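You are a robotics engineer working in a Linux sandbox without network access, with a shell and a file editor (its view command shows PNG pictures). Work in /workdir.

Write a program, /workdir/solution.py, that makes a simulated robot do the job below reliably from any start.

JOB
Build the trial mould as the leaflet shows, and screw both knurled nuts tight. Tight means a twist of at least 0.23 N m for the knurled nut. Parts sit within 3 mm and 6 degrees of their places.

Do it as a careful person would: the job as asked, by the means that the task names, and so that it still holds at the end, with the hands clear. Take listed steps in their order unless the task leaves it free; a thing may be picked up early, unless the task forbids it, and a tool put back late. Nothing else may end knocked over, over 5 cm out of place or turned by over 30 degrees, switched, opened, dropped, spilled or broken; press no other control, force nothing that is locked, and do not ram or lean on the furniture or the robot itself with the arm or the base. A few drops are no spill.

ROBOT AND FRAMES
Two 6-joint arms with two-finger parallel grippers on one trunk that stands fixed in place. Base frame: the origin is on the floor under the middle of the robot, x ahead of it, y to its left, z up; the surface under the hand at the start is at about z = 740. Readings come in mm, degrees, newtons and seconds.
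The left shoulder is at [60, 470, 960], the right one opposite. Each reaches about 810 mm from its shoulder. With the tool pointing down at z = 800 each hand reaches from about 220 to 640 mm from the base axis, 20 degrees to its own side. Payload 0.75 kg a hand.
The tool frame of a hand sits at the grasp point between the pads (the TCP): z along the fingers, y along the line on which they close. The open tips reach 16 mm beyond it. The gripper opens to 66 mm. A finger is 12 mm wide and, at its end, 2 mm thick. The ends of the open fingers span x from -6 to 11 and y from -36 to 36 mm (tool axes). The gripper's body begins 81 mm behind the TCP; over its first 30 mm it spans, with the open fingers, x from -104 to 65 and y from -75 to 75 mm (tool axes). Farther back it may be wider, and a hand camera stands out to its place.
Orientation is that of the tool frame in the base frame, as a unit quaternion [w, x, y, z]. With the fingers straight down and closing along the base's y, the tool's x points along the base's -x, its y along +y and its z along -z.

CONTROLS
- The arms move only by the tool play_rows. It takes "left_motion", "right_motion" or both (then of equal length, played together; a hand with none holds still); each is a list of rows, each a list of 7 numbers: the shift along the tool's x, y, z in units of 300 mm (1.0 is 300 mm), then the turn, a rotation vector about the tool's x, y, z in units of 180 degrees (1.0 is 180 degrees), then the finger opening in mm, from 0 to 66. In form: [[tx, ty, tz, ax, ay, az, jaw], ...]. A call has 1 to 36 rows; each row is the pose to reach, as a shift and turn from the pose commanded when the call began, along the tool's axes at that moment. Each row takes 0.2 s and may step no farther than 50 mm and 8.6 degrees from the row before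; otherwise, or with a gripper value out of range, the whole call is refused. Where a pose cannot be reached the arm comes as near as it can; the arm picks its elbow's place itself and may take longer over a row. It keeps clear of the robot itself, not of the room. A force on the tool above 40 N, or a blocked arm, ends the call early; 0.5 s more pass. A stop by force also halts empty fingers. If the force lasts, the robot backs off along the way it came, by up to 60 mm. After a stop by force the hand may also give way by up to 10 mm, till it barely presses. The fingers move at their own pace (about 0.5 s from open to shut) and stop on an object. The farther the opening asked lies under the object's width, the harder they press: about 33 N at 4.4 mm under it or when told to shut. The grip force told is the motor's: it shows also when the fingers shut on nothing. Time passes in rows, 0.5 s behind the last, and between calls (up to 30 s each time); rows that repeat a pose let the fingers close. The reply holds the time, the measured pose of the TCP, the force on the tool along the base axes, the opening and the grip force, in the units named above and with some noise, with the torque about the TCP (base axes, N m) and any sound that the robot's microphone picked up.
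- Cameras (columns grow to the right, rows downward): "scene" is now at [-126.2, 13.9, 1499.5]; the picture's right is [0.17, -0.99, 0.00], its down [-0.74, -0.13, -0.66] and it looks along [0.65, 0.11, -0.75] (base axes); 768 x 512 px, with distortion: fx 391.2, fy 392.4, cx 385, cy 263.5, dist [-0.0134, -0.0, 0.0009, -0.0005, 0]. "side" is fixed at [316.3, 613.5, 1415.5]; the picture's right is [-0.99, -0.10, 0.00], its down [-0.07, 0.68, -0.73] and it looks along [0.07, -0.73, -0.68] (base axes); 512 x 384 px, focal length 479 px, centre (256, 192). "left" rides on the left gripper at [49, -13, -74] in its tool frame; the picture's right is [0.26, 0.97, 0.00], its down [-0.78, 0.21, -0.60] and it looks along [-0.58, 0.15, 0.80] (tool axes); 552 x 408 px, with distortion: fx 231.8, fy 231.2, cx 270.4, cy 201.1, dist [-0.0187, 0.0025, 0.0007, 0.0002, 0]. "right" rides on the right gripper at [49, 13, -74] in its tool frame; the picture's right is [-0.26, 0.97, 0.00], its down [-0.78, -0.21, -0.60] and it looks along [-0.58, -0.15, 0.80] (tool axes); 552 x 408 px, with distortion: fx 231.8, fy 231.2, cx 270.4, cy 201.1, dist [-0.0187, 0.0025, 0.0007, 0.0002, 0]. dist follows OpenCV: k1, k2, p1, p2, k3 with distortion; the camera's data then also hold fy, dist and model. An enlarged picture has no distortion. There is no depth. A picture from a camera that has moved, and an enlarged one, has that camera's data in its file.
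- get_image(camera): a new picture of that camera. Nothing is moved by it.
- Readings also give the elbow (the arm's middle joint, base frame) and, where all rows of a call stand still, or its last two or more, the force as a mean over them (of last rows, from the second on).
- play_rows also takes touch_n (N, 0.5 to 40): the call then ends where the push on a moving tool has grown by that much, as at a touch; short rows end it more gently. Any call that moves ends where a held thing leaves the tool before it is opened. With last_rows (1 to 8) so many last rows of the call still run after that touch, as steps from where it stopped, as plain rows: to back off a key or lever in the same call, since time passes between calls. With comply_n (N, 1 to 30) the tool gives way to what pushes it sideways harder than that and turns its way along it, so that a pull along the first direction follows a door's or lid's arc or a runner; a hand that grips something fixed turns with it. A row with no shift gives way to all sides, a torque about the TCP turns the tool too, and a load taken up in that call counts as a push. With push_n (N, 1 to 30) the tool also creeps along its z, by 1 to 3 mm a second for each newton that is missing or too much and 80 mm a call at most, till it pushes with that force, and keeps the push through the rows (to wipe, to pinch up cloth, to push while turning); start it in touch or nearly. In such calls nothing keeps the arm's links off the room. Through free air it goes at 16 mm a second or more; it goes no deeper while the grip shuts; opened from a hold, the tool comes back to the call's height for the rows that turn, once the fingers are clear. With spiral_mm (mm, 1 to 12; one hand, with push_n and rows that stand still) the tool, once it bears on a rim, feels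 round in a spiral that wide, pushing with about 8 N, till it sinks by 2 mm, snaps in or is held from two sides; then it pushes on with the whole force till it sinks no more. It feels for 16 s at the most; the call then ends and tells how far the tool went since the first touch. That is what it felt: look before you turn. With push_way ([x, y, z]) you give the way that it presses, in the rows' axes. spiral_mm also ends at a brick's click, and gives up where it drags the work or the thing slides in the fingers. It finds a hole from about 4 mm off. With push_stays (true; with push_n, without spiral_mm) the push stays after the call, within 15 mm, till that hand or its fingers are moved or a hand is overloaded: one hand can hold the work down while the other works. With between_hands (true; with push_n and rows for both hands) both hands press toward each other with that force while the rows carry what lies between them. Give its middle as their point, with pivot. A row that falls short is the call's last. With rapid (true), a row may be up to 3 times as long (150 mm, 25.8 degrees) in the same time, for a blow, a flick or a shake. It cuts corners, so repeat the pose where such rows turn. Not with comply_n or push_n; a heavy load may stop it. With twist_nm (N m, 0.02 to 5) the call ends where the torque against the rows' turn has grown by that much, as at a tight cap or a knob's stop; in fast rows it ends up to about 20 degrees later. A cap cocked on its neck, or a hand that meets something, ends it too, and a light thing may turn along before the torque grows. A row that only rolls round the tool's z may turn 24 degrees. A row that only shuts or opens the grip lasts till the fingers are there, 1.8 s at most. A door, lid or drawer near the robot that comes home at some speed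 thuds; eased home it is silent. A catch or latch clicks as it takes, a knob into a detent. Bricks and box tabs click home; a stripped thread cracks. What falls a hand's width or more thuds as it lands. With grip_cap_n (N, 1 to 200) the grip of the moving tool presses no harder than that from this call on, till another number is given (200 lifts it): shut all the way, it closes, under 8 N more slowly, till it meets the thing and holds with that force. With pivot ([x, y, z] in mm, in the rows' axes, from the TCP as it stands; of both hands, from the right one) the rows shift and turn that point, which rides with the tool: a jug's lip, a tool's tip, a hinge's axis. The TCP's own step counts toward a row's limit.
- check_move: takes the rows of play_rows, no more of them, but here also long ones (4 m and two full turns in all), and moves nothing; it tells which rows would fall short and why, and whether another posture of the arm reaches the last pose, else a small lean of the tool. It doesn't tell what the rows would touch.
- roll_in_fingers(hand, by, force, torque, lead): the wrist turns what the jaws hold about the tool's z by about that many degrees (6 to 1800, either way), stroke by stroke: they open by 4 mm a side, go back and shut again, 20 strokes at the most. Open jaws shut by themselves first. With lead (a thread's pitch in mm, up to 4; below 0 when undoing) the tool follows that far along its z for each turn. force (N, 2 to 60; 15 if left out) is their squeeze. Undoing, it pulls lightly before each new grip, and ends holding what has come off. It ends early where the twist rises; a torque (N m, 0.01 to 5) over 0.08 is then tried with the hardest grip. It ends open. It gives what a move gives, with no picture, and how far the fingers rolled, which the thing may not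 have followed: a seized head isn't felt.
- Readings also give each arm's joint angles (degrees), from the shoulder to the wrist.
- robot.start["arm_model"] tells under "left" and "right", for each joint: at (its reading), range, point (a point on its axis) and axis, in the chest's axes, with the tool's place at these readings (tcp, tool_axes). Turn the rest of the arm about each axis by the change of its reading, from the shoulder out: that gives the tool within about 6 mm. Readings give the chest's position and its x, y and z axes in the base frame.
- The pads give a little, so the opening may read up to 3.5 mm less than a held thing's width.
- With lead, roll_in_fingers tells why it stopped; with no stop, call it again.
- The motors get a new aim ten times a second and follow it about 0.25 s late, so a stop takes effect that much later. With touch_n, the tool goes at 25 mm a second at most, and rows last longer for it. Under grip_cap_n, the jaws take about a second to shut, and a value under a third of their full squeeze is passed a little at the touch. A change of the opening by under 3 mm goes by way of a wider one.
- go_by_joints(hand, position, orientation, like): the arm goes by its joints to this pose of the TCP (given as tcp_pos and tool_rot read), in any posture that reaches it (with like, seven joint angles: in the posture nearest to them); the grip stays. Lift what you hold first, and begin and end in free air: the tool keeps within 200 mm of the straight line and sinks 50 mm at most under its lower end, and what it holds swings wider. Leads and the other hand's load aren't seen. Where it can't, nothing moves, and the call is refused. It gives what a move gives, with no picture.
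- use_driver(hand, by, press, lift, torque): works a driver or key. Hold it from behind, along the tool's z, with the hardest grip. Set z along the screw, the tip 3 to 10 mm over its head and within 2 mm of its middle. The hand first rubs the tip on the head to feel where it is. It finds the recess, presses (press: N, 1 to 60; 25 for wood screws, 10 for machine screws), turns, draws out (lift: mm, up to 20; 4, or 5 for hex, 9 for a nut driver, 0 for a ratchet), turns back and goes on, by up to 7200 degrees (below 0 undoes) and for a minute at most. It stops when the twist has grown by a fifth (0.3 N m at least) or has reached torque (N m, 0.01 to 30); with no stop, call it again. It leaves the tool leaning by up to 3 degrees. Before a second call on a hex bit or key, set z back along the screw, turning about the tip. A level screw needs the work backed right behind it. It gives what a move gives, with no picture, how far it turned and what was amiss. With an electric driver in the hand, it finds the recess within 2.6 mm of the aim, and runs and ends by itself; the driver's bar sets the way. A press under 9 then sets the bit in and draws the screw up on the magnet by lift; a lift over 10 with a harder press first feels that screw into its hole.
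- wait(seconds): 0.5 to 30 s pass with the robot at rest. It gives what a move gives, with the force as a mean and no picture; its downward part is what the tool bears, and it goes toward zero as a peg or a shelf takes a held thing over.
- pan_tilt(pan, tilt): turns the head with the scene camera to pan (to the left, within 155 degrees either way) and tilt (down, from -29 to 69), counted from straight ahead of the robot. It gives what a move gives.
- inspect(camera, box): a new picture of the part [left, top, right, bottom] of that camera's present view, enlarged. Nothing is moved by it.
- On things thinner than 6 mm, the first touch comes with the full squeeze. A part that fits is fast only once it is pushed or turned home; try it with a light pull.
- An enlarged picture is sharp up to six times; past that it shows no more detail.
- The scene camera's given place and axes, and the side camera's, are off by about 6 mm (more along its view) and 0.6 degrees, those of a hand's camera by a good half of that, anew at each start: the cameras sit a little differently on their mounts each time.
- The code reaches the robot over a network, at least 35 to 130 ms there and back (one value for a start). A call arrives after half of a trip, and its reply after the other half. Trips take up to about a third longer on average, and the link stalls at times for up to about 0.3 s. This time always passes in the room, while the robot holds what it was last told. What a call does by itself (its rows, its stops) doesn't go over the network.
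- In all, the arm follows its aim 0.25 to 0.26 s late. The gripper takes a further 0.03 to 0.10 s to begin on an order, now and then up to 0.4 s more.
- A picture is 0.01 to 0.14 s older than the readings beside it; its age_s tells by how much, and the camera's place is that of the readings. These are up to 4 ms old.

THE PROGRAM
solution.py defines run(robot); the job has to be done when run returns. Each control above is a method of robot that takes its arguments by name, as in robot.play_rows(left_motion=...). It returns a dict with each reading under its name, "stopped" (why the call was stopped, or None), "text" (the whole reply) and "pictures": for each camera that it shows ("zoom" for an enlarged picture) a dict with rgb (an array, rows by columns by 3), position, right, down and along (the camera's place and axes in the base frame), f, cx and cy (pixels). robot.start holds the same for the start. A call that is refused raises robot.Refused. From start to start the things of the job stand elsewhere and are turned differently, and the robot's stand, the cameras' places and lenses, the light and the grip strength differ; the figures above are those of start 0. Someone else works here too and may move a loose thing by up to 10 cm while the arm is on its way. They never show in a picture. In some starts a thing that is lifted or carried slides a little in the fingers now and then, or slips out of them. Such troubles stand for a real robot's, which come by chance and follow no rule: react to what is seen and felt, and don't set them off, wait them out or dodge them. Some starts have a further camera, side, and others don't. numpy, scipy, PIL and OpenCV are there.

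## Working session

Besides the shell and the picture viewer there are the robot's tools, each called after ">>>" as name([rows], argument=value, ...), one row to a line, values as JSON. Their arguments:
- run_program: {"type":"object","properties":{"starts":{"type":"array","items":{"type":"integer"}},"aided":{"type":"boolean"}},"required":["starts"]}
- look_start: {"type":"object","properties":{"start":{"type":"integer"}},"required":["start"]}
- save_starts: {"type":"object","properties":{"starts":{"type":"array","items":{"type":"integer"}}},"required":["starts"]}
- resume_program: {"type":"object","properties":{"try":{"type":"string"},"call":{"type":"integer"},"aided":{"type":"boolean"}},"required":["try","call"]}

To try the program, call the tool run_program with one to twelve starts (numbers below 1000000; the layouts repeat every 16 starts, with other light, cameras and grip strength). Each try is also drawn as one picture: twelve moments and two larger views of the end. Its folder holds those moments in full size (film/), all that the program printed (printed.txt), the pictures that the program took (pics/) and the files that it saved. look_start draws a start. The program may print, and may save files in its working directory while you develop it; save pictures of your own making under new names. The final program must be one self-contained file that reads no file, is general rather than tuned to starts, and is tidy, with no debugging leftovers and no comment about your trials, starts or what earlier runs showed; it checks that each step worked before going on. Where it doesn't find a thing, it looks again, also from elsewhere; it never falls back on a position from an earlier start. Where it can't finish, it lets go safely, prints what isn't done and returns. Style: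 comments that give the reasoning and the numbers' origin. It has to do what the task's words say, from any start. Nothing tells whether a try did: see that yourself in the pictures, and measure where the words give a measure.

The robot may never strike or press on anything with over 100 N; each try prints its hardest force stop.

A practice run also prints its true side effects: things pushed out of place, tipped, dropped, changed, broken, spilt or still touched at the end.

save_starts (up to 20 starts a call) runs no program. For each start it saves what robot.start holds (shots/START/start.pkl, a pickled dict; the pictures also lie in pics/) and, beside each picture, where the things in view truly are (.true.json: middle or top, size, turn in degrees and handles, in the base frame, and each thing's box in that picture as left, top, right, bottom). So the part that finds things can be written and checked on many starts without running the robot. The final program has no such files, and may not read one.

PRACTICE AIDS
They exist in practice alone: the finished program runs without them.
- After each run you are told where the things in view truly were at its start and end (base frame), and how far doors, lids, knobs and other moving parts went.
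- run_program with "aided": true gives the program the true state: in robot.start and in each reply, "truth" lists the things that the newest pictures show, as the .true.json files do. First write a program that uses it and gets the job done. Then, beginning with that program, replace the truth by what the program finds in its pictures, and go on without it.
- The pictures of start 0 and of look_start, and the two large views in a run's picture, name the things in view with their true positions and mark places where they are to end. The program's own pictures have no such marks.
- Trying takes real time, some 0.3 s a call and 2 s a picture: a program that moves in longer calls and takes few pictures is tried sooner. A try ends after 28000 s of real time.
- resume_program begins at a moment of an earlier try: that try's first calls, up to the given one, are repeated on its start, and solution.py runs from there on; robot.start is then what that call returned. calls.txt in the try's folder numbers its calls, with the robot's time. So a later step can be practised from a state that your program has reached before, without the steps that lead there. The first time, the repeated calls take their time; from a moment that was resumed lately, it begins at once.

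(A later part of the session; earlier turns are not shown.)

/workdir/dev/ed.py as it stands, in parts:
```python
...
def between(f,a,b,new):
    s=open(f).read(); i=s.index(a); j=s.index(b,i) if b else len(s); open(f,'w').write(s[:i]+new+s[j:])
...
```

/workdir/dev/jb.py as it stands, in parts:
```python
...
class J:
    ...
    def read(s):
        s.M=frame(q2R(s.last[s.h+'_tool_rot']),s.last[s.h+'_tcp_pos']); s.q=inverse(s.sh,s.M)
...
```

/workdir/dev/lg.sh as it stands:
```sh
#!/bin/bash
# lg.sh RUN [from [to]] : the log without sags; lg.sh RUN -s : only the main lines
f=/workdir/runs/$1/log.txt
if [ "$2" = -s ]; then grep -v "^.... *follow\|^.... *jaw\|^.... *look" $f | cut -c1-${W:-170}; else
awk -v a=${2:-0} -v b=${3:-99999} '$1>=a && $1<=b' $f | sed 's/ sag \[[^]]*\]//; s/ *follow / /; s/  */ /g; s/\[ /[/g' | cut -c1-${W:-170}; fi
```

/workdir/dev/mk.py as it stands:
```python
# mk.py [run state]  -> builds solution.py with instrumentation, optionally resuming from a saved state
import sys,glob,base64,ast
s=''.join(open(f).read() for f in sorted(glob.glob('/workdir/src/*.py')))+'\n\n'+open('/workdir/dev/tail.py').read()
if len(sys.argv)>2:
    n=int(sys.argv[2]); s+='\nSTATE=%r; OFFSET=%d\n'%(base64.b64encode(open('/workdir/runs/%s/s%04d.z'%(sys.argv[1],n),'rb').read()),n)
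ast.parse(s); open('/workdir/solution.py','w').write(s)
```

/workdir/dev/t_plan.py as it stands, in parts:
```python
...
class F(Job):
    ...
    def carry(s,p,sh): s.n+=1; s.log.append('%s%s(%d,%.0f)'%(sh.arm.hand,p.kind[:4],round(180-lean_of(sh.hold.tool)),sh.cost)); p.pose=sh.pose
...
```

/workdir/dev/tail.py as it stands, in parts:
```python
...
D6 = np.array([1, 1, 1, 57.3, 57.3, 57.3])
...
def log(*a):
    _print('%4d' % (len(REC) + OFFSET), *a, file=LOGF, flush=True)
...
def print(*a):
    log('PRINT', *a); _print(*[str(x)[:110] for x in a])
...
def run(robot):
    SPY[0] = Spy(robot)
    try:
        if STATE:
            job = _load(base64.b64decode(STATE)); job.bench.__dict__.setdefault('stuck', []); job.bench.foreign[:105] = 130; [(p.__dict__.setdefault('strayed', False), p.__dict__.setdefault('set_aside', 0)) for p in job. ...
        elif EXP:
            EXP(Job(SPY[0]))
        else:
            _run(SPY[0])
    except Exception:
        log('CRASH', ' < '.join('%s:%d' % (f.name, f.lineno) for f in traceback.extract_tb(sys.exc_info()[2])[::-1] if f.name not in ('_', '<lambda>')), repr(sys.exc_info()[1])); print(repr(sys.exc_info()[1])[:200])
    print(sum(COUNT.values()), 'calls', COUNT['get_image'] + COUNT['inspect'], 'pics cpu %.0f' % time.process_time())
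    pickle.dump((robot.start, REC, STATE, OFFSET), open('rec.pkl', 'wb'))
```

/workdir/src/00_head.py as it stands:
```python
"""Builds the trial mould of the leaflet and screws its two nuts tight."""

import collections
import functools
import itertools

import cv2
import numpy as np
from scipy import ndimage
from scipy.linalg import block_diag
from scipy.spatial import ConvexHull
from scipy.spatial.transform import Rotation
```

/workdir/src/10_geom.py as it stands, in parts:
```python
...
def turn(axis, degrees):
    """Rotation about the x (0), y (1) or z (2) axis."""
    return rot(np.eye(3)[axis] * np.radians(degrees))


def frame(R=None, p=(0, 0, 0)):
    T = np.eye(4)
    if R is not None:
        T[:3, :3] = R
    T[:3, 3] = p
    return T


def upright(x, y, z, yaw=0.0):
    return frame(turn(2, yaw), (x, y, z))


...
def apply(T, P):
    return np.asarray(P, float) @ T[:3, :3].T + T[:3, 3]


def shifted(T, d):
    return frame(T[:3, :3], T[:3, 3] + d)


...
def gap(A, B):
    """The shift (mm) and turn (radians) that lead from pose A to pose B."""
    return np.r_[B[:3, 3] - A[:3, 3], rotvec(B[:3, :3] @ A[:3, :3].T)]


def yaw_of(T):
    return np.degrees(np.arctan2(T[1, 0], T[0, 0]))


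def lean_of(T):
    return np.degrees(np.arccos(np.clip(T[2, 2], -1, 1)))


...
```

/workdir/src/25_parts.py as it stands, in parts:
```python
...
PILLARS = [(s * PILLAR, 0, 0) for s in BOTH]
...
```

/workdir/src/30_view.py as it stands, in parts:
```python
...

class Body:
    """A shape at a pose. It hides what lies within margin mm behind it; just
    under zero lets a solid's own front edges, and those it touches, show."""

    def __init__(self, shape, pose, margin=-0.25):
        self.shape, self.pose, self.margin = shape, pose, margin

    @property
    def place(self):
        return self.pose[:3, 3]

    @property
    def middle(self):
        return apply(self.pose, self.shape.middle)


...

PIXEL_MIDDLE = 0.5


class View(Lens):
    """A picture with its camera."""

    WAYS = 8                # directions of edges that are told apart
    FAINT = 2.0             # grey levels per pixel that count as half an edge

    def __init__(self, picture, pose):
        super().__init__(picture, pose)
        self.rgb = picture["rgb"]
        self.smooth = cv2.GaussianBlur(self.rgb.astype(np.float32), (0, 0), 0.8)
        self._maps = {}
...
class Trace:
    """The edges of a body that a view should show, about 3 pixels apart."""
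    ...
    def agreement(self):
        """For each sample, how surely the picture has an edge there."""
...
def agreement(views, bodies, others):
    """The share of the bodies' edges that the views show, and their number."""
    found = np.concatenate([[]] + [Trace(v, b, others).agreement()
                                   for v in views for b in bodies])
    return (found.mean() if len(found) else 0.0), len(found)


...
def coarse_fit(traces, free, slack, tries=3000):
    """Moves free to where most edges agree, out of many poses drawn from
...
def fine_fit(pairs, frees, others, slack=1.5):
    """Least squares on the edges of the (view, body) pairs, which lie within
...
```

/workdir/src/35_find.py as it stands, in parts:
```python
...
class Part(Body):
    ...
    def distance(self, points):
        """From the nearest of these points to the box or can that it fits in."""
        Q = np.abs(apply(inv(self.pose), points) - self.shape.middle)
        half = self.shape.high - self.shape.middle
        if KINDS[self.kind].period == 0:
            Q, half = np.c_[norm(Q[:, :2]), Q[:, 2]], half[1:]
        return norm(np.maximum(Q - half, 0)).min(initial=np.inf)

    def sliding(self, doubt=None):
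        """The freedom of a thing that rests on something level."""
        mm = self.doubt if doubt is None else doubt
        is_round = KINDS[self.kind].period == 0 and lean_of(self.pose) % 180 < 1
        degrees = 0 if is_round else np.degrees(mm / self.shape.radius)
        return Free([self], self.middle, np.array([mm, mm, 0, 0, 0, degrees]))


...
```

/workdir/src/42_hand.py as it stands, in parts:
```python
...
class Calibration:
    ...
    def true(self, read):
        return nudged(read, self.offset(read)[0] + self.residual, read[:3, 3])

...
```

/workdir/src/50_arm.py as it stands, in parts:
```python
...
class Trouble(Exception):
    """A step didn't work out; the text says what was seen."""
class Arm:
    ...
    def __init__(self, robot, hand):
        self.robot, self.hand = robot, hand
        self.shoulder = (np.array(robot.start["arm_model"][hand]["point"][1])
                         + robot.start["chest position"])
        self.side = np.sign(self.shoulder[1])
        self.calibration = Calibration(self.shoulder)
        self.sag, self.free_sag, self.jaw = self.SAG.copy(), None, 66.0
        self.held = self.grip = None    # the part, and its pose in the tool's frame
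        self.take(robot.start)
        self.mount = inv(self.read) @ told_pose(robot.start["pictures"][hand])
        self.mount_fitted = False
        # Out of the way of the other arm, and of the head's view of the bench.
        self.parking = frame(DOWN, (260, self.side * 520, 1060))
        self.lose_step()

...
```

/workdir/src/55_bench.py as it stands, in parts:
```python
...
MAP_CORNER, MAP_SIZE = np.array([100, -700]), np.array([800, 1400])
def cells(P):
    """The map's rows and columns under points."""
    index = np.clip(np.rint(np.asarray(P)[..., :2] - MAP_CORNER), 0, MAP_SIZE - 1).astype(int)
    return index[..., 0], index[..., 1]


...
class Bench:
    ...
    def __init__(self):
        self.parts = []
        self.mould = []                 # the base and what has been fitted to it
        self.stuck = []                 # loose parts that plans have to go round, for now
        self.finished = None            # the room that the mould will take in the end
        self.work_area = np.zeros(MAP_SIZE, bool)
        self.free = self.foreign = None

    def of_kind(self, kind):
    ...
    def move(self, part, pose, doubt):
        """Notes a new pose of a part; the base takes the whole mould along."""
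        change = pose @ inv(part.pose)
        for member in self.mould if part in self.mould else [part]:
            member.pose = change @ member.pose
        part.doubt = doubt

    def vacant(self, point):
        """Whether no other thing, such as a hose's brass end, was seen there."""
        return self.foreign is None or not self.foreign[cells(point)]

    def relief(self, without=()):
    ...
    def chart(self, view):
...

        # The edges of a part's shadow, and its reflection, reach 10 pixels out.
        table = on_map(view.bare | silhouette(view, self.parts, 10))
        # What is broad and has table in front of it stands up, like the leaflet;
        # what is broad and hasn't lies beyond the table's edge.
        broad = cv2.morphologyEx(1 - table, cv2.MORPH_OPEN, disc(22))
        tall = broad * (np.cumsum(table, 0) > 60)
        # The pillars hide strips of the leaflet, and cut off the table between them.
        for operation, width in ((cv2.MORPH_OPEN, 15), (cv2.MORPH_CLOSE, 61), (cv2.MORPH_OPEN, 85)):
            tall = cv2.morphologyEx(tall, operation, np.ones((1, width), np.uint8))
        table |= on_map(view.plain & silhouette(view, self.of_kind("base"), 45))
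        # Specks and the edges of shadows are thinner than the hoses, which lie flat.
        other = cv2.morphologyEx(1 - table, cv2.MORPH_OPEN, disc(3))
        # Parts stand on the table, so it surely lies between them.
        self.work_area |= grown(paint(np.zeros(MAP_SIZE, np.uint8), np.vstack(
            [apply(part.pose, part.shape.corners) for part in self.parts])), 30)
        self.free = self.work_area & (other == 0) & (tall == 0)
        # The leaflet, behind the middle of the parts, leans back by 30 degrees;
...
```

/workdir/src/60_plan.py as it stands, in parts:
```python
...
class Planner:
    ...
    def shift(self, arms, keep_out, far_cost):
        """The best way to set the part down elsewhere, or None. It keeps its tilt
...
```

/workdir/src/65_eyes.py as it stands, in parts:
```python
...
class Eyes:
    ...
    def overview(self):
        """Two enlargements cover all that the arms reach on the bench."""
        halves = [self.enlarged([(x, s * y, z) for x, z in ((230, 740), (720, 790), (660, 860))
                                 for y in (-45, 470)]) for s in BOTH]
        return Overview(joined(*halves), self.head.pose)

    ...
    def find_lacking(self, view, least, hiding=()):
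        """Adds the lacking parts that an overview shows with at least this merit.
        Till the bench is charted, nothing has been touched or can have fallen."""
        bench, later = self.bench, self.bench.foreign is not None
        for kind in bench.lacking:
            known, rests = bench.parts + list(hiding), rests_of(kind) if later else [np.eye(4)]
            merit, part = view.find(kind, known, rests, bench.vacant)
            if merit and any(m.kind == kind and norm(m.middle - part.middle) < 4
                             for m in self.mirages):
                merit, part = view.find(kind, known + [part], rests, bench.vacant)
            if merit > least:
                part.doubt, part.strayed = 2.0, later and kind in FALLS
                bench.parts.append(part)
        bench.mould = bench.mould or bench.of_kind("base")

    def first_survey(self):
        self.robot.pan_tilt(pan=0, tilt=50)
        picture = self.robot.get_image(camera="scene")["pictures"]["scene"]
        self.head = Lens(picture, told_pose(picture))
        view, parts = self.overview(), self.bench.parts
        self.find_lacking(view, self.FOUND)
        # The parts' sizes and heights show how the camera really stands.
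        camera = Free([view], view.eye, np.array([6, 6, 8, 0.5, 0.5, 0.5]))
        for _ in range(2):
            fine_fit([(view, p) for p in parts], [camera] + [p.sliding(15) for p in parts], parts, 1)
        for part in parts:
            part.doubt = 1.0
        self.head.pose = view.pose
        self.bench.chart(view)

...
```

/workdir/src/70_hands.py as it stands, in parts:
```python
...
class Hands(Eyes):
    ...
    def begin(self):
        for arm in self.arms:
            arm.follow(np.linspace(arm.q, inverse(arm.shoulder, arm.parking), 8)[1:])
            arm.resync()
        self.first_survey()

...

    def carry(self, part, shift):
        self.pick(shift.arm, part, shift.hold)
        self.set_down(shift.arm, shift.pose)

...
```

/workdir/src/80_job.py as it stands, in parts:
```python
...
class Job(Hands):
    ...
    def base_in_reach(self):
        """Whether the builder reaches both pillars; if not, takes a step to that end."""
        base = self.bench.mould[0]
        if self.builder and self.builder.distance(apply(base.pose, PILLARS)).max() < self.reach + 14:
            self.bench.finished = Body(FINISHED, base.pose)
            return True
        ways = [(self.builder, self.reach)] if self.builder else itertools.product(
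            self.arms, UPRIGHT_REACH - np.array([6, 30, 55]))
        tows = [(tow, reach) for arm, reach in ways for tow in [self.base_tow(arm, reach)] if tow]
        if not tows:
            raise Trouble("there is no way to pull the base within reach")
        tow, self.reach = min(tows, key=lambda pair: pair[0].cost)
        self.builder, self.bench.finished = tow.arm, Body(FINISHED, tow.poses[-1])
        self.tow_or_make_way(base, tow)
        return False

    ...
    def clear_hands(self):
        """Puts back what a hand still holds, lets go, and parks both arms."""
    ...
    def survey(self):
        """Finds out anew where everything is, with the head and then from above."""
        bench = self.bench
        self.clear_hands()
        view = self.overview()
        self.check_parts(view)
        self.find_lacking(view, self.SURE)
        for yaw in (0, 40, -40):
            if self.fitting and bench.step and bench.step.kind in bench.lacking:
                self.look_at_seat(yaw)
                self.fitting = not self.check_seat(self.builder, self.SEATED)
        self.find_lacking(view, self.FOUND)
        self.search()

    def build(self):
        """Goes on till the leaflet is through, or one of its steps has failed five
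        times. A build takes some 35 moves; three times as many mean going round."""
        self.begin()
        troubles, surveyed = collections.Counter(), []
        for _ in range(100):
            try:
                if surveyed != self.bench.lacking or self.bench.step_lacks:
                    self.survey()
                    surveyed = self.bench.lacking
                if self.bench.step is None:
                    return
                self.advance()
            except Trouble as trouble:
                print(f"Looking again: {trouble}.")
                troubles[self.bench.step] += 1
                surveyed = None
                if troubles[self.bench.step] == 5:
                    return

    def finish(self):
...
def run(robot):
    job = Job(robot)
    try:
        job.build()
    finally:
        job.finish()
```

```bash
cd /workdir; cat dev/nuts.py; python dev/nuts.py 026 | cut -c1-250 | head -40; grep -h TIGHTEN runs/026*/log.txt runs/023*/log.txt | cut -c1-200 | head -50
```

```text
import sys,glob,pickle,re,numpy as np
for d in sorted(sum((glob.glob('/workdir/runs/%s*'%a) for a in sys.argv[1:]),[])):
    try: st,rec,_,off=pickle.load(open(d+'/rec.pkl','rb'))
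    except Exception: continue
    for l in open(d+'/log.txt'):
        if 'TIGHTEN' not in l: continue
        w=l.split(); n=int(w[0])-off; tw=np.array(w[7:],float)/100-float(w[4]); R=[x[2] for x in rec[n-len(tw):n]]; h=[k for k in rec[n-1][1] if 'motion' in k][0][:-7]
        p=np.array(R[-1][h+'_tcp_pos'])
        def yaw(r):
            t=[t for t in r.get('truth',[]) if 'nut' in t['name'] and np.linalg.norm(np.array(t['centre'])-p)<30]; return t[0]['yaw'] if t else np.nan
        W=[r[h+'_gripper_width'] for r in R]
        print(d.split('/')[-1],w[2],len(tw),'peak4 %.2f'%np.convolve(tw,np.ones(4)/4,'valid').max(),'F %.0f'%np.mean([r[h+'_gripper_force'] for r in R]),'w %.1f-%.1f'%(min(W),max(W)),'nut turned %.0f'%((yaw(R[0])-yaw(R[-1]))%360),'Fxy %.1f'%np.linalg.norm(np.mean([r[h+'_ft_force'] for r in R],0)[:2]))
026_start10 True 34 peak4 0.35 F 29 w 25.6-26.9 nut turned 18 Fxy 2.2
026_start10 True 48 peak4 0.31 F 29 w 25.3-26.7 nut turned 20 Fxy 1.0
026_start11 True 78 peak4 0.28 F 25 w 26.2-27.1 nut turned 15 Fxy 1.5
026_start11 True 54 peak4 0.31 F 24 w 24.4-26.8 nut turned 23 Fxy 2.0
026_start12 True 23 peak4 0.35 F 29 w 26.0-26.4 nut turned 19 Fxy 3.3
026_start12 True 25 peak4 0.34 F 29 w 26.3-26.9 nut turned 14 Fxy 1.7
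026_start5 True 10 peak4 0.34 F 33 w 26.4-26.5 nut turned 11 Fxy 3.2
026_start5 True 14 peak4 0.34 F 33 w 26.2-26.2 nut turned 16 Fxy 2.8
026_start8 True 28 peak4 0.33 F 33 w 26.1-26.8 nut turned 13 Fxy 0.5
026_start8 True 26 peak4 0.33 F 33 w 26.2-26.9 nut turned 15 Fxy 0.7
026_start9 True 14 peak4 0.33 F 31 w 26.0-26.2 nut turned 16 Fxy 0.4
026_start9 True 8 peak4 0.29 F 31 w 26.4-26.4 nut turned 6 Fxy 2.6
 638   TIGHTEN True idle 0.09 roll 81 26 28 27 30 30 37 31 34 38 42 40 36 38 43 37 38 35 32 3 19 34 27 24 14 20 17 25 25 26 11 30 46 50 52
 778   TIGHTEN True idle 0.11 roll 90 24 32 34 31 29 28 18 22 15 21 16 3 14 19 24 28 32 33 36 33 36 40 38 38 41 42 43 41 39 40 39 36 36 21 9 29 32 17 18 20 21 28 28 31 16 46 50 47
 724   TIGHTEN True idle 0.09 roll 134 28 30 33 31 27 37 34 41 36 30 28 28 22 28 22 20 20 14 15 14 13 8 6 13 23 19 32 38 38 32 32 31 30 31 23 28 25 20 20 17 15 16 12 7 13 17 28 27 39 40 31 35 33 29 32
 873   TIGHTEN True idle 0.10 roll 89 23 22 25 32 29 31 35 32 37 36 42 41 42 40 42 41 39 41 35 40 32 37 9 11 33 25 28 23 19 24 29 26 31 21 26 40 18 22 26 29 38 43 51 23 19 21 18 22 28 23 6 35 55 53
 620   TIGHTEN True idle 0.08 roll 55 17 27 28 29 33 34 32 31 37 34 34 37 32 34 38 31 26 34 41 41 43 42 45
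 740   TIGHTEN True idle 0.10 roll 44 15 28 26 27 33 20 23 24 19 22 15 7 20 20 28 31 40 35 35 38 46 40 45 43 50
 642   TIGHTEN True idle 0.09 roll 46 18 35 32 39 40 39 40 41 48 45
 740   TIGHTEN True idle 0.12 roll 32 19 29 29 26 35 41 41 41 44 41 46 44 48 48
 601   TIGHTEN True idle 0.11 roll 60 29 29 32 32 38 37 41 44 41 39 38 27 34 27 28 24 21 15 16 20 2 17 22 31 36 42 47 52
 721   TIGHTEN True idle 0.13 roll 65 20 26 39 41 36 37 37 24 32 29 23 25 16 16 5 16 21 27 40 38 40 40 42 44 48 52
 681   TIGHTEN True idle 0.12 roll 47 20 33 31 38 30 39 35 39 42 44 39 47 45 51
 792   TIGHTEN True idle 0.11 roll 44 26 28 32 33 23 45 46 45
 665   TIGHTEN True idle 0.11 roll 23 14 31 34 35 35 40 41 43 53
 762   TIGHTEN True idle 0.12 roll 36 28 30 33 32 30 34 37 39 39 37 38 41 47 49 45 51
 658   TIGHTEN True idle 0.11 roll 69 24 29 33 35 32 40 36 38 43 44 37 39 41 43 39 37 9 15 22 37 28 21 24 22 24 29 30 33 18 46 46 51
 777   TIGHTEN True idle 0.11 roll 54 28 33 23 26 21 22 21 25 27 10 14 8 17 5 29 31 32 41 36 38 38 41 41 44 41 47 43 50
 687   TIGHTEN True idle 0.10 roll 21 16 35 41 41 39 43 46 42 46 51
 785   TIGHTEN True idle 0.11 roll 41 14 31 32 39 35 40 37 44 37 45 46 40 50 52
 689   TIGHTEN True idle 0.10 roll 93 23 24 22 24 17 19 15 12 14 8 12 15 21 24 24 32 35 32 30 36 36 38 36 38 38 37 33 39 40 4 12 23 25 17 21 23 23 25 26 28 21 18 32 44 43 41 47 46
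 818   TIGHTEN True idle 0.08 roll 69 14 29 33 30 34 24 31 33 32 27 25 22 32 31 36 37 33 38 26 18 19 19 23 25 27 27 17 40 42 42 44
 722   TIGHTEN True idle 0.11 roll 41 30 32 32 36 31 31 28 25 23 24 22 20 12 12 10 17 23 39 40 45 44 42 47 47
 852   TIGHTEN True idle 0.10 roll 62 28 34 36 33 34 41 42 41 41 33 40 33 35 30 26 23 21 17 15 11 11 24 32 37 47 46 41
 705   TIGHTEN True idle 0.15 roll 65 14 35 35 37 40 40 45 45 44 45 40 40 33 41 31 34 26 27 13 12 26 21 37 35 46 47 51 62
 835   TIGHTEN True idle 0.11 roll 56 19 32 35 29 35 39 41 37 46 45 26 34 42 36 36 37 31 29 26 29 17 18 19 23 39 49 48 50
```

View /workdir/runs/029_start4/film.png

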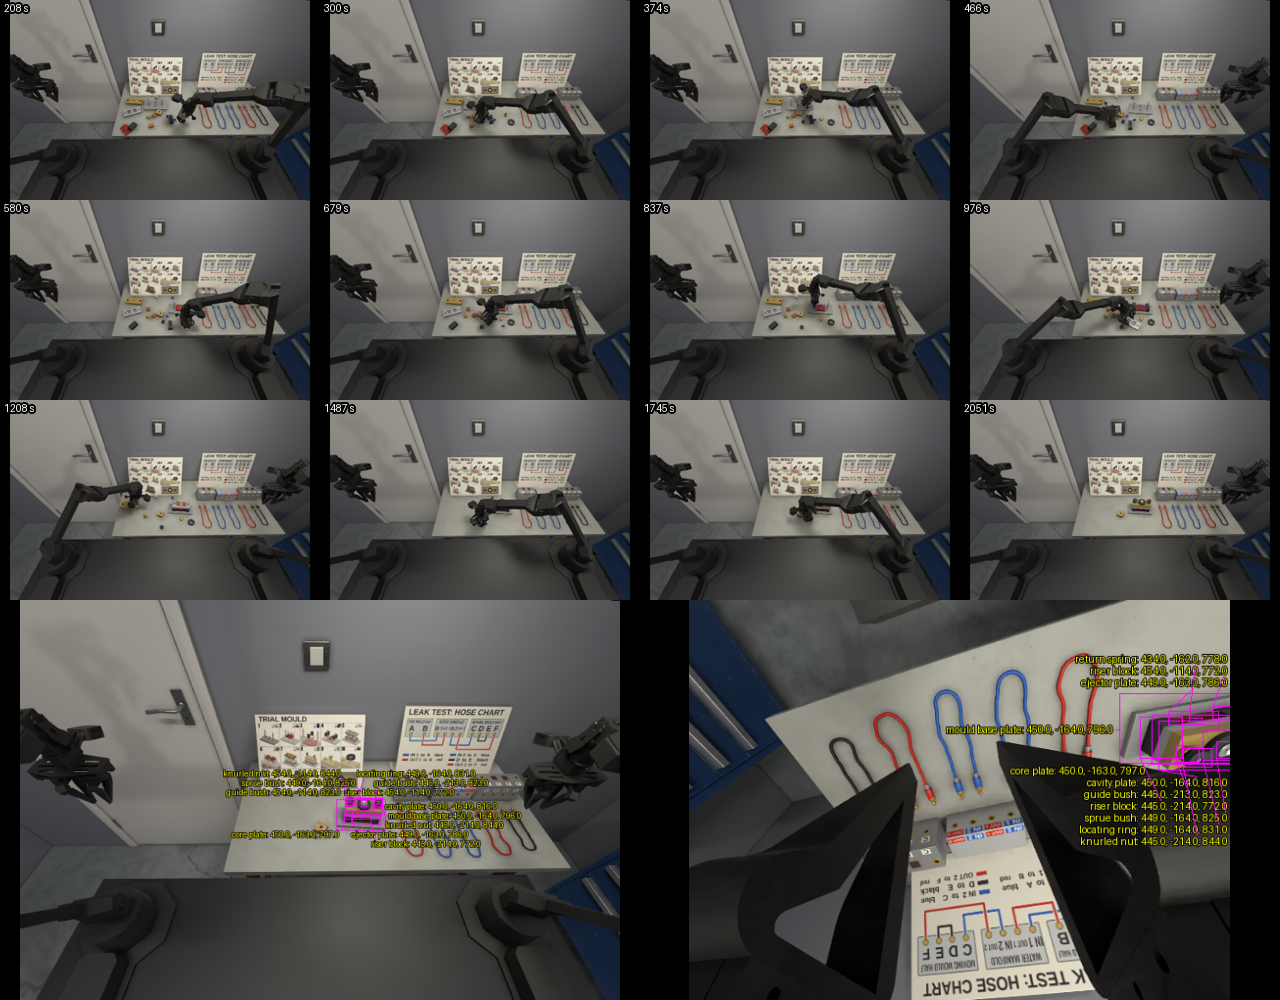

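```bash
cd /workdir; grep -H "PRINT Looking" runs/02[369]*/log.txt | sed 's/runs.//; s/.log.txt//; s/PRINT Looking again//' | cut -c1-170; python -m pyflakes --version; python dev/build.py; awk 'length>100 {print FILENAME": "FNR": "length}' src/*.py; grep -n "ndimage" src/*.py; cat dev/build.py
```

```text
023_start0: 124 : the return spring isn't seen on its seat.
023_start0: 165 : the return spring isn't seen on its seat.
023_start0: 201 : the return spring isn't seen on its seat.
023_start0: 425 : not where it was: cavity.
023_start2: 259 : not where it was: ring.
023_start3: 148 : the right arm stopped in row 1 (right hand): the held thing left the tool; the commanded pose is now the measured one.
023_start3: 300 : the right arm stopped in row 3 (right hand): the held thing left the tool; the commanded pose is now the measured one.
023_start3: 439 : the right arm stopped in row 6 (right hand): the held thing left the tool; the commanded pose is now the measured one.
023_start3: 450 : not where it was: cavity.
023_start6: 314 : the core plate stuck 4.2 mm short.
023_start6: 489 : the left arm stopped in row 3 (left hand): the held thing left the tool; the commanded pose is now the measured one.
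023_start7: 167 : the return spring isn't seen on its seat.
026_start10: 401 : there is no way to move the guide bush.
026_start10: 404 : there is no way to move the guide bush.
026_start11: 108 : not where it was: ejector.
026_start12: 249 : not where it was: riser.
026_start5: 152 : the right arm stopped in row 2 (right hand): the held thing left the tool; the commanded pose is now the measured one.
026_start5: 222 : not where it was: riser.
029_start4: 252 : not where it was: riser.
029_start4: 638 : not where it was: cavity.
src/65_eyes.py: 63: 101
src/80_job.py: 72: 101
src/00_head.py:9:from scipy import ndimage
import sys,glob,os
# usage: build.py [upto] [extra files]
upto=sys.argv[1] if len(sys.argv)>1 else '99'
s=''.join(open(f).read() for f in sorted(glob.glob('/workdir/src/*.py')) if os.path.basename(f)[:2]<=upto)
for f in sys.argv[2:]: s+='\n\n'+open(f).read()
open('/workdir/solution.py','w').write(s)
python3.13: No module named pyflakes
```

```bash
cd /workdir; for p in "023_start3 148" "023_start3 300" "023_start3 439" "023_start6 489" "026_start5 152"; do set -- $p; echo == $1; W=120 dev/lg.sh $1 $(($2-3)) $2 | grep -v PRINT; W=160 dev/lg.sh $1 $(($2+1)) $(($2+9)) | grep "surveyed\|find"; done
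```

```text
== 023_start3
 145 r 6 to [319. -108. 757.] miss [-0.1 -0.5 -1.1 0. 0. -0.1] F [-0.3 0.9 3.1] w 59.7
 146 jaw 38 -> 49.4 29.3 moved [0. -0.1 -0.1 0. 0. 0.2]
 147 r 5 to [320. -106. 784.] miss [1. 2. 1.8 0.3 -0.2 -0.2] F [1. 0.9 -3.8] w 37.7
 147 FIT right ejector
 148 play_rows {} STOP stopped in row 1 (right hand): the held thing left the tool; the commanded pose is now the measur
 148 r 12 to [321. -105. 788.] miss [-148. 99. -94.5 0.2 -0.4 12.6] F [-0.9 -0.5 2.2] w 37.7
 148 SURVEY []
 157 find ejector 0.83 [326.1 -106.4 740. ] 0
 157 surveyed []
== 023_start3
 297 jaw 18 -> 30.1 30.1 moved [-0.1 0. -0.4 -0.1 0.1 0.4]
 298 r 5 to [393. -138. 795.] miss [-0.9 0.2 0.2 0. 0.1 0.2] F [-0.3 -0.5 -4.8] w 30.1
 299 r 8 to [366. -262. 786.] miss [2.7 -0.2 2. 0.2 -0.2 -0.5] F [0.6 0.3 2.5] w 30.1
 300 play_rows {} STOP stopped in row 3 (right hand): the held thing left the tool; the commanded pose is now the measur
 300 r 3 to [366. -263. 779.] miss [-0. -0.7 4.5 -0.2 0. 0.2] F [1.7 1.1 -2.6] w 18.0
 300 SURVEY []
 306 find insert 0.79 [372.3 -260.7 740. ] 0
 306 surveyed []
== 023_start3
 436 r 5 to [344. -171. 758.] miss [0.1 0. -0.6 0. 0. 0. ] F [0.2 -1.3 2.3] w 66.1
 437 jaw 44 -> 55.8 29.8 moved [0.1 -0.1 -0.2 0. 0. 0. ]
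 438 r 5 to [345. -169. 785.] miss [0.9 1.8 1.9 0.2 0.1 -0. ] F [-0.5 0.7 -7.7] w 55.8
 438 FIT right cavity
 439 play_rows {} STOP stopped in row 6 (right hand): the held thing left the tool; the commanded pose is now the measur
 439 r 6 to [410. -190. 886.] miss [2. -1.1 4. 0.4 -0.6 -0.2] F [0.5 0. 1.5] w 44.1
 439 SURVEY []
 448 surveyed []
== 023_start6
 486 l 1 to [478. 125. 774.] miss [-0.4 1.2 -1.7 0.4 0.2 -0.2] F [-8.9 7.7 1.8] w 33.7
 487 jaw 12 -> 22.3 32.5 moved [0.1 -0.3 0. 0. 0.1 0. ]
 488 l 5 to [479. 124. 800.] miss [0.7 -0.5 1.2 0. -0. 0. ] F [0.7 0.8 -4.5] w 11.9
 488 FIT left bush
 489 play_rows {} STOP stopped in row 3 (left hand): the held thing left the tool; the commanded pose is now the measure
 489 l 11 to [482. 122. 819.] miss [-54.3 -105.3 -78.7 1.8 -0.8 26.2] F [1.5 -2.2 1.4] w 11.6
 489 SURVEY []
 498 find bush 0.82 [486.6 122.1 740. ] 0
 498 surveyed []
== 026_start5
 149 r 7 to [399. -13. 758.] miss [-0.3 -0.5 -0.2 -0.3 0.1 -0.1] F [-1.6 -3. 2.2] w 60.0
 150 jaw 38 -> 49.5 33.2 moved [0.1 0. -0.4 0. 0. 0. ]
 151 r 5 to [401. -12. 785.] miss [1.7 1.9 2.7 0.3 -0.2 0.1] F [4.5 6.8 -3.5] w 38.0
 151 FIT right ejector
 152 play_rows {} STOP stopped in row 2 (right hand): the held thing left the tool; the commanded pose is now the measur
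 152 r 16 to [402. -9. 800.] miss [-99.6 259.6 -84.5 0.2 -0.4 40.3] F [0.5 1.1 2.7] w 38.0
 152 SURVEY []
 158 find ejector 0.88 [392.7 -15.3 740. ] 0
 158 surveyed [] ['ejector lean 0/0 off 11']
```

```bash
cd /workdir; python - <<'E'
import sys; sys.path.insert(0,'dev'); from ed import *
HD='/workdir/src/00_head.py'; V='/workdir/src/30_view.py'
sub(HD,'''"""Builds the trial mould of the leaflet and screws its two nuts tight."""
''','''"""Builds the trial mould of the leaflet and screws its two nuts tight.

The head's camera finds the parts by colour and outline. The fits have about half
a millimetre of play, while the soft arms are truly some millimetres and degrees
from where they are read; so before every grip and every fit the hand's own camera
matches the parts' shapes to its picture, and the move is made from what it saw.
Whenever a step isn't seen or felt to have worked, the bench is surveyed anew and
the job goes on from what is there.

Lengths are in mm, and poses are 4 x 4 matrices in the robot's base frame.
"""
''')
sub(HD,"from scipy import ndimage\n","")
sub(V,"""

PIXEL_MIDDLE = 0.5


class View""","""

class View""")
sub(V,"""class Body:
""","""PIXEL_MIDDLE = 0.5          # the cameras count from a pixel's corner, OpenCV from its middle


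class Body:
""")
sub(A,"""        self.held = self.grip = None    # the part, and its pose in the tool's frame
""","""        self.held = self.grip = None    # the part, and its pose in the tool's frame
        self.taken_from = None          # where on the table it can be put back
        self.picture = self.view = self.in_view = None      # of its camera's last look
""")
sub(B,"""        self.free = self.foreign = None
""","""        self.free = None                # where parts may be set down, once it is charted
        self.foreign = np.zeros(MAP_SIZE, np.uint8)
""")
sub(B,"""        return self.foreign is None or not self.foreign[cells(point)]
""","""        return not self.foreign[cells(point)]
""")
sub(B,"""        for operation, width in ((cv2.MORPH_OPEN, 15), (cv2.MORPH_CLOSE, 61), (cv2.MORPH_OPEN, 85)):
""","""        for operation, width in zip((cv2.MORPH_OPEN, cv2.MORPH_CLOSE, cv2.MORPH_OPEN),
                                    (15, 61, 85)):
""")
sub(Y,"self.bench, self.bench.foreign is not None","self.bench, self.bench.free is not None")
sub(Y,"""        self.find_lacking(view, self.FOUND)
        # The parts' sizes""","""        self.find_lacking(view, self.FOUND)
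        if not parts:
            raise Trouble("no part is to be seen")
        # The parts' sizes""")
sub(Y,"""            fine_fit([(view, p) for p in parts], [camera] + [p.sliding(15) for p in parts], parts, 1)
""","""            frees = [camera] + [p.sliding(15) for p in parts]
            fine_fit([(view, p) for p in parts], frees, parts, 1)
""")
sub(H,"""    def carry(self, part, shift):
""","""    def carry(self, part, shift):
        shift.arm.taken_from = shift.pose
""")
sub(J,"""        base = self.bench.mould[0]
        if self.builder and self.builder.distance(apply(base.pose, PILLARS)).max() < self.reach + 14:
""","""        base = self.bench.mould[0]
        pillars = apply(base.pose, PILLARS)
        if self.builder and self.builder.distance(pillars).max() < self.reach + 14:
""")
sub(J,"""        self.begin()
        troubles, surveyed = collections.Counter(), []
        for _ in range(100):
            try:
""","""        troubles, surveyed = collections.Counter(), []
        for _ in range(100):
            try:
                if self.bench.free is None:
                    self.begin()
""")
sub(J,"""    try:
        job.build()
    finally:
        job.finish()
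""","""    try:
        job.build()
    except Exception as error:      # whatever it was, the hands still have to let go safely
        print(f"Stopped by {error!r}.")
    job.finish()
""")
sub(T," job.begin = lambda: job.__dict__.pop('begin');","")
E
cat > dev/lint.py <<'E'
import ast,re,glob
s=''.join(open(f).read() for f in sorted(glob.glob('/workdir/src/*.py'))); t=ast.parse(s)
names=[n.name for n in ast.walk(t) if isinstance(n,(ast.FunctionDef,ast.ClassDef))]+[n.id for n in ast.walk(t) if isinstance(n,ast.Name) and isinstance(n.ctx,ast.Store)]+[n.attr for n in ast.walk(t) if isinstance(n,ast.Attribute) and isinstance(n.ctx,ast.Store)]+[a.asname or a.name for n in ast.walk(t) if isinstance(n,(ast.Import,ast.ImportFrom)) for a in n.names]
used={n.id for n in ast.walk(t) if isinstance(n,ast.Name) and isinstance(n.ctx,ast.Load)}|{n.attr for n in ast.walk(t) if isinstance(n,ast.Attribute) and isinstance(n.ctx,ast.Load)}
print('unused',sorted(set(names)-used))
for f in ast.walk(t):
    if isinstance(f,ast.FunctionDef):
        st={n.id for n in ast.walk(f) if isinstance(n,ast.Name) and isinstance(n.ctx,ast.Store)}|{a.arg for a in f.args.args}; ld={n.id for n in ast.walk(f) if isinstance(n,ast.Name) and isinstance(n.ctx,ast.Load)}
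        if st-ld-{'_','self'}: print(f.name,st-ld-{'_','self'})
print([i+1 for i,l in enumerate(s.split('\n')) if len(l)>100],len(s.split('\n')))
E
python dev/lint.py; grep -n "^PIXEL_MIDDLE" -B6 -A3 src/30_view.py
```

```text
unused ['_', '__len__', 'run']
[] 2289
1-
2-
3-# --------------------------------------------------------------------------
4-# Pictures, and fitting shapes to their edges
5-# --------------------------------------------------------------------------
6-
7:PIXEL_MIDDLE = 0.5          # the cameras count from a pixel's corner, OpenCV from its middle
8-
9-
10-class Body:
```

```bash
cd /workdir; cat > /tmp/t_mv.py <<'E'
import sys,time; sys.path.insert(0,'/workdir/dev'); import replay, numpy as np
# the believed mould is displaced; does a wide fit find it?
for run,st in (('029_start4',252),('029_start4',638)):
    g,job=replay.job(run,st); globals().update({k:v for k,v in g.items() if k[:2]!='__'})
    job.clear_hands(); view=job.overview(); b=job.bench; true=b.mould[0].pose.copy(); rng=np.random.default_rng(0)
    print(len(b.mould),agreement([view],b.mould,b.parts))
    for k in range(6):
        a=rng.uniform(0,6.3); r=rng.uniform(30,100); part=b.mould[0]
        b.move(part,shifted(true@upright(0,0,0,rng.uniform(-20,20)),(r*np.cos(a),r*np.sin(a),0)),1); s0=agreement([view],b.mould,b.parts)[0]; t=time.time()
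        best=(0,None)
        cands=[]
        for d in (50,10,2):
            slide=part.sliding(d); slide.members=b.mould
            coarse_fit([Trace(view,p,b.mould) for p in b.mould],slide,1,6000)
        fine_fit([(view,p) for p in b.mould],[slide],b.parts,1)
        print(round(r),'%.2f -> %.2f'%(s0,agreement([view],b.mould,b.parts)[0]),gap(true,part.pose)*D6,'%.0fs'%(time.time()-t))
E
python /tmp/t_mv.py
```

```text
1 (np.float64(0.7493999767388244), 541)
49 0.12 -> 0.79 [-0.4  0.2  0.   0.   0.  -0.1] 2s
87 0.11 -> 0.79 [-0.4  0.2 -0.   0.   0.  -0.1] 2s
81 0.10 -> 0.79 [-0.4  0.2 -0.   0.   0.  -0.1] 2s
87 0.09 -> 0.79 [-0.4  0.2 -0.   0.   0.  -0.1] 2s
32 0.08 -> 0.79 [-0.4  0.2 -0.   0.   0.  -0.1] 2s
90 0.07 -> 0.79 [-0.4  0.2 -0.   0.   0.  -0.1] 1s
9 (np.float64(0.731885674848421), 1027)
49 0.17 -> 0.77 [-0.4 -0.3  0.   0.   0.   0. ] 5s
87 0.14 -> 0.77 [-0.4 -0.3 -0.   0.   0.   0. ] 4s
81 0.10 -> 0.77 [-0.4 -0.3 -0.   0.   0.   0. ] 5s
87 0.12 -> 0.77 [-0.4 -0.3 -0.   0.   0.   0. ] 4s
32 0.17 -> 0.77 [-0.4 -0.3 -0.   0.   0.   0. ] 4s
90 0.10 -> 0.77 [-0.4 -0.3 -0.   0.   0.   0. ] 3s
```

```bash
cd /workdir; python - <<'E'
import glob,re
rows=[]
for f in glob.glob('runs/02[369]*/log.txt'):
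    for l in open(f):
        if ' look ' in l:
            m=[(int(a),int(b)) for a,b in re.findall(r'\b[A-Z]{2}(\d+)/(\d+)',l)]
            n=sum(b for a,b in m)
            if n>=100: rows.append((sum(a*b for a,b in m)/n,n,f[5:16],l[:4]))
rows.sort(); print(len(rows),[(round(r[0]),)+r[1:] for r in rows[:14]])
E
```

```text
1035 [(21, 829, '023_start0/', ' 470'), (23, 801, '023_start2/', ' 418'), (25, 895, '026_start12', ' 425'), (26, 849, '029_start4/', ' 682'), (26, 901, '026_start9/', ' 464'), (27, 915, '023_start3/', ' 477'), (27, 865, '023_start4/', ' 405'), (27, 817, '026_start10', ' 366'), (28, 869, '026_start8/', ' 391'), (28, 898, '026_start5/', ' 468'), (28, 904, '023_start7/', ' 422'), (29, 908, '026_start12', ' 333'), (29, 945, '023_start3/', ' 361'), (30, 913, '026_start11', ' 440')]
```

```bash
cd /workdir; python - <<'E'
import sys; sys.path.insert(0,'dev'); from ed import *
between(Y,"    def check_parts(self, view):","    def height_on_pins",'''    def refit(self, view, group, doubts):
        """Slides parts, as one, to where an overview shows them, searching within
        each of these doubts in turn. Returns how well they agree with it."""
        for doubt in doubts:
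            slide = group[0].sliding(doubt)
            slide.members = group
            coarse_fit([Trace(view, p, self.bench.parts) for p in group], slide, 1,
                       1500 if doubt < 10 else 6000)
        fine_fit([(view, p) for p in group], [slide], self.bench.parts, 1)
        group[0].doubt = 1.0
        return agreement([view], group, self.bench.parts)

    def check_parts(self, view):
        """Forgets the parts that an overview shows to be gone."""
        bench = self.bench
        for part in bench.mould[:1] + [p for p in bench.parts if p not in bench.mould]:
            group = bench.mould if part in bench.mould else [part]
            share, count = self.refit(view, group, [max(part.doubt, 1.5)])
            if share < self.SEEN and len(group) > 1:
                # A half-built mould looks like no part, so it is sought as a whole.
                self.refit(view, group, (50, 10, 2))
            elif share < self.SEEN and count > 0.5 * len(Trace(view, part, [])):
                # One that is mostly hidden is left to the hands' cameras.
                bench.parts.remove(part)
        bench.mould = [part for part in bench.mould if part in bench.parts]

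''')
E
cat > /tmp/t_mv2.py <<'E'
import sys,time,glob,re; sys.path.insert(0,'/workdir/dev'); import replay, numpy as np
for run,st in (('029_start4',638),):
    g,job=replay.job(run,st); globals().update({k:v for k,v in g.items() if k[:2]!='__'})
    job.clear_hands(); view=job.overview(); b=job.bench; true=b.mould[0].pose.copy(); rng=np.random.default_rng(0)
    for k in range(4):
        a=rng.uniform(0,6.3); r=rng.uniform(30,100)*(k>0); part=b.mould[0]
        b.move(part,shifted(true,(r*np.cos(a),r*np.sin(a),0)),1); job.check_parts(view)
        print(round(r),gap(true,part.pose)*D6,b.lacking)
E
python /tmp/t_mv2.py; python dev/mk.py 024_start1 138
```

```text
0 [-0.4 -0.3  0.   0.   0.   0. ] ['cavity']
31 [-0.4 -0.3 -0.   0.   0.   0. ] ['cavity']
94 [-0.4 -0.3 -0.   0.   0.   0. ] ['cavity']
81 [-0.4 -0.3 -0.   0.   0.   0. ] ['cavity']
```

>>> resume_program(try="024_start1", call=138, aided=true)

```text
start 1: the program ran to its end; ended at 483 s after 139 calls; force stops 0; side effects: none; picture: runs/030_start1/film.png
truly, at the start (base frame, mm): mould base plate middle [510.0, 38.0, 796.0], turned -72.0 degrees; ejector plate middle [323.0, 302.0, 770.0], turned 130.0 degrees; core plate middle [427.0, 258.0, 749.0], turned -98.0 degrees; cavity plate middle [533.0, 228.0, 750.0], turned -77.0 degrees; riser block middle [335.0, 182.0, 756.0], turned -68.0 degrees; return spring middle [292.0, -154.0, 750.0], turned -139.0 degrees; copper insert middle [395.0, -85.0, 750.0], turned -109.0 degrees; guide bush middle [599.0, -209.0, 753.0], turned 84.0 degrees; riser block middle [332.0, -217.0, 756.0], turned 30.0 degrees; return spring middle [388.0, 94.0, 750.0], turned 145.0 degrees; copper insert middle [484.0, -192.0, 750.0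], turned -46.0 degrees; guide bush middle [281.0, 73.0, 753.0], turned 140.0 degrees; sprue bush middle [345.0, 63.0, 755.0], turned -110.0 degrees; locating ring middle [294.0, -57.0, 745.0], turned 23.0 degrees; knurled nut middle [463.0, -91.0, 748.0], turned -7.0 degrees; knurled nut middle [336.0, 9.0, 748.0], turned 16.0 degrees
truly, at the end (base frame, mm): mould base plate middle [460.0, 178.0, 796.0], turned -73.0 degrees; ejector plate middle [460.0, 178.0, 786.0], turned 106.0 degrees; core plate middle [327.0, 94.0, 749.0], turned 15.0 degrees; cavity plate middle [323.0, -94.0, 750.0], turned -76.0 degrees; riser block middle [330.0, 190.0, 756.0], turned -59.0 degrees; return spring middle [437.0, -54.0, 750.0], turned -124.0 degrees; copper insert middle [442.0, 24.0, 753.0], turned -126.0 degrees; guide bush middle [541.0, -193.0, 753.0], turned 61.0 degrees; riser block middle [335.0, -218.0, 753.0], turned 30.0 degrees; return spring middle [423.0, 75.0, 747.0], turned -159.0 degrees; copper insert middle [482.0, -196.0, 750.0], turned -48.0 degrees; guide bush middle [317.0, 5.0, 753.0], turned -86.0 degrees; sprue bush middle [289.0, 221.0, 755.0], turned -110.0 degrees; locating ring middle [462.0, -114.0, 745.0], turned 23.0 degrees; knurled nut middle [405.0, -151.0, 754.0], turned 21.0 degrees; knurled nut middle [379.0, -51.0, 748.0], turned 49.0 degrees
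Looking again: there is no way to move the return spring.
Looking again: there is no way to move the return spring.
Looking again: there is no way to move the return spring.
Looking again: there is no way to move the return spring.
Looking again: there is no way to move the return spring.
Not fitted: return spring, return spring, riser block, riser block, core plate, copper insert, copper insert, 
139 calls 29 pics cpu 43
```

```bash
cd /workdir; W=330 dev/lg.sh 030_start1 -s | grep -v "attitude.*False\|PICK\|sunk\|on pins\|STIR\|PECK\|  find" | head -50; ls runs/030_start1/*.z runs/030_start1/pics | tail -12
```

```text
 138 SURVEY ['riser', 'riser', 'insert', 'insert', 'nut', 'nut', 'bush', 'bush', 'spring', 'spring', 'sprue']
 140   surveyed [] ['riser lean 0/0 off 6', 'riser lean 90/90 off 9', 'insert lean 90/90 off 7', 'insert lean 0/0 off 9', 'nut lean 0/180 off 5', 'bush lean 76/180 off 409', 'bush lean 180/180 off 8', 'spring lean 0/0 off 7', 'spring lean 90/90 off 7', 'sprue lean 0/0 off 7', 'nut lean 90/90 off 15']
 140 CARRY sprue to [290. 220.] lean 0>0
 157 CARRY core to [330.  90.] lean 0>0
 170 CARRY ring to [ 470. -120.] lean 0>0
 186 CARRY cavity to [ 330. -100.] lean 0>0
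 201 TOW base 19 steps to [467.1 179.2] 108
 236 FIT left ejector
 268 PRINT Looking again: there is no way to move the return spring.
 268 SURVEY []
 271   surveyed [] []
 271 PRINT Looking again: there is no way to move the return spring.
 271 SURVEY []
 273   surveyed [] []
 273 PRINT Looking again: there is no way to move the return spring.
 273 SURVEY []
 275   surveyed [] []
 275 PRINT Looking again: there is no way to move the return spring.
 275 SURVEY []
 277   surveyed [] []
 277 PRINT Looking again: there is no way to move the return spring.
 277 PRINT Not fitted: return spring, return spring, riser block, riser block, core plate, copper insert, copper insert, cavity plate, guide bush, guide bush, sprue bush, locating ring, knurled nut, knurled nut.
 277 PRINT 139 calls 29 pics cpu 43
313_zoom.json
313_zoom.png
314_zoom.json
314_zoom.png
315_zoom.json
315_zoom.png
316_zoom.json
316_zoom.png
317_zoom.json
317_zoom.png
318_zoom.json
318_zoom.png
```

```bash
cd /workdir; cat > /tmp/t3.py <<'E'
import sys,time,glob,re; sys.path.insert(0,'/workdir/dev'); import replay, numpy as np, cv2
g,job=replay.job('030_start1',271); globals().update({k:v for k,v in g.items() if k[:2]!='__'})
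b=job.bench
for p in b.parts: print(p.kind,p.middle,round(lean_of(p.pose)),round(yaw_of(p.pose)),p in b.stuck,p in b.mould)
im=cv2.imread('/workdir/runs/030_start1/pics/317_zoom.png'); cv2.imwrite('/tmp/z.png',im); print(im.shape)
E
python /tmp/t3.py
```

```text
cavity [328.9 -99.6 750. ] 0 105 False False
core [331.4  88.7 749. ] 0 -165 False False
base [463.8 173.8 795.4] 0 107 False True
ring [ 468.7 -119.1  745.2] 0 0 False False
block [402.7  37.5 749.5] 0 2 False False
riser [334.1 185.  756. ] 0 122 False False
riser [ 342.4 -223.5  753. ] 90 30 False False
insert [447.3  19.4 753. ] 90 -108 False False
insert [ 489.6 -200.5  749.8] 0 133 False False
nut [380.8 -55.8 748.3] 0 0 False False
bush [ 499.9 -596.4  750.9] 76 -125 False False
bush [322.5  -0.1 752.6] 180 180 False False
spring [443.  -58.5 749.5] 0 0 False False
spring [427.2  70.2 747.1] 90 -64 True False
sprue [292.9 216.1 755.1] 0 0 False False
nut [ 413.8 -162.7  753.9] 90 110 False False
ejector [463.8 173.8 785.7] 0 107 False True
(512, 768, 3)
```

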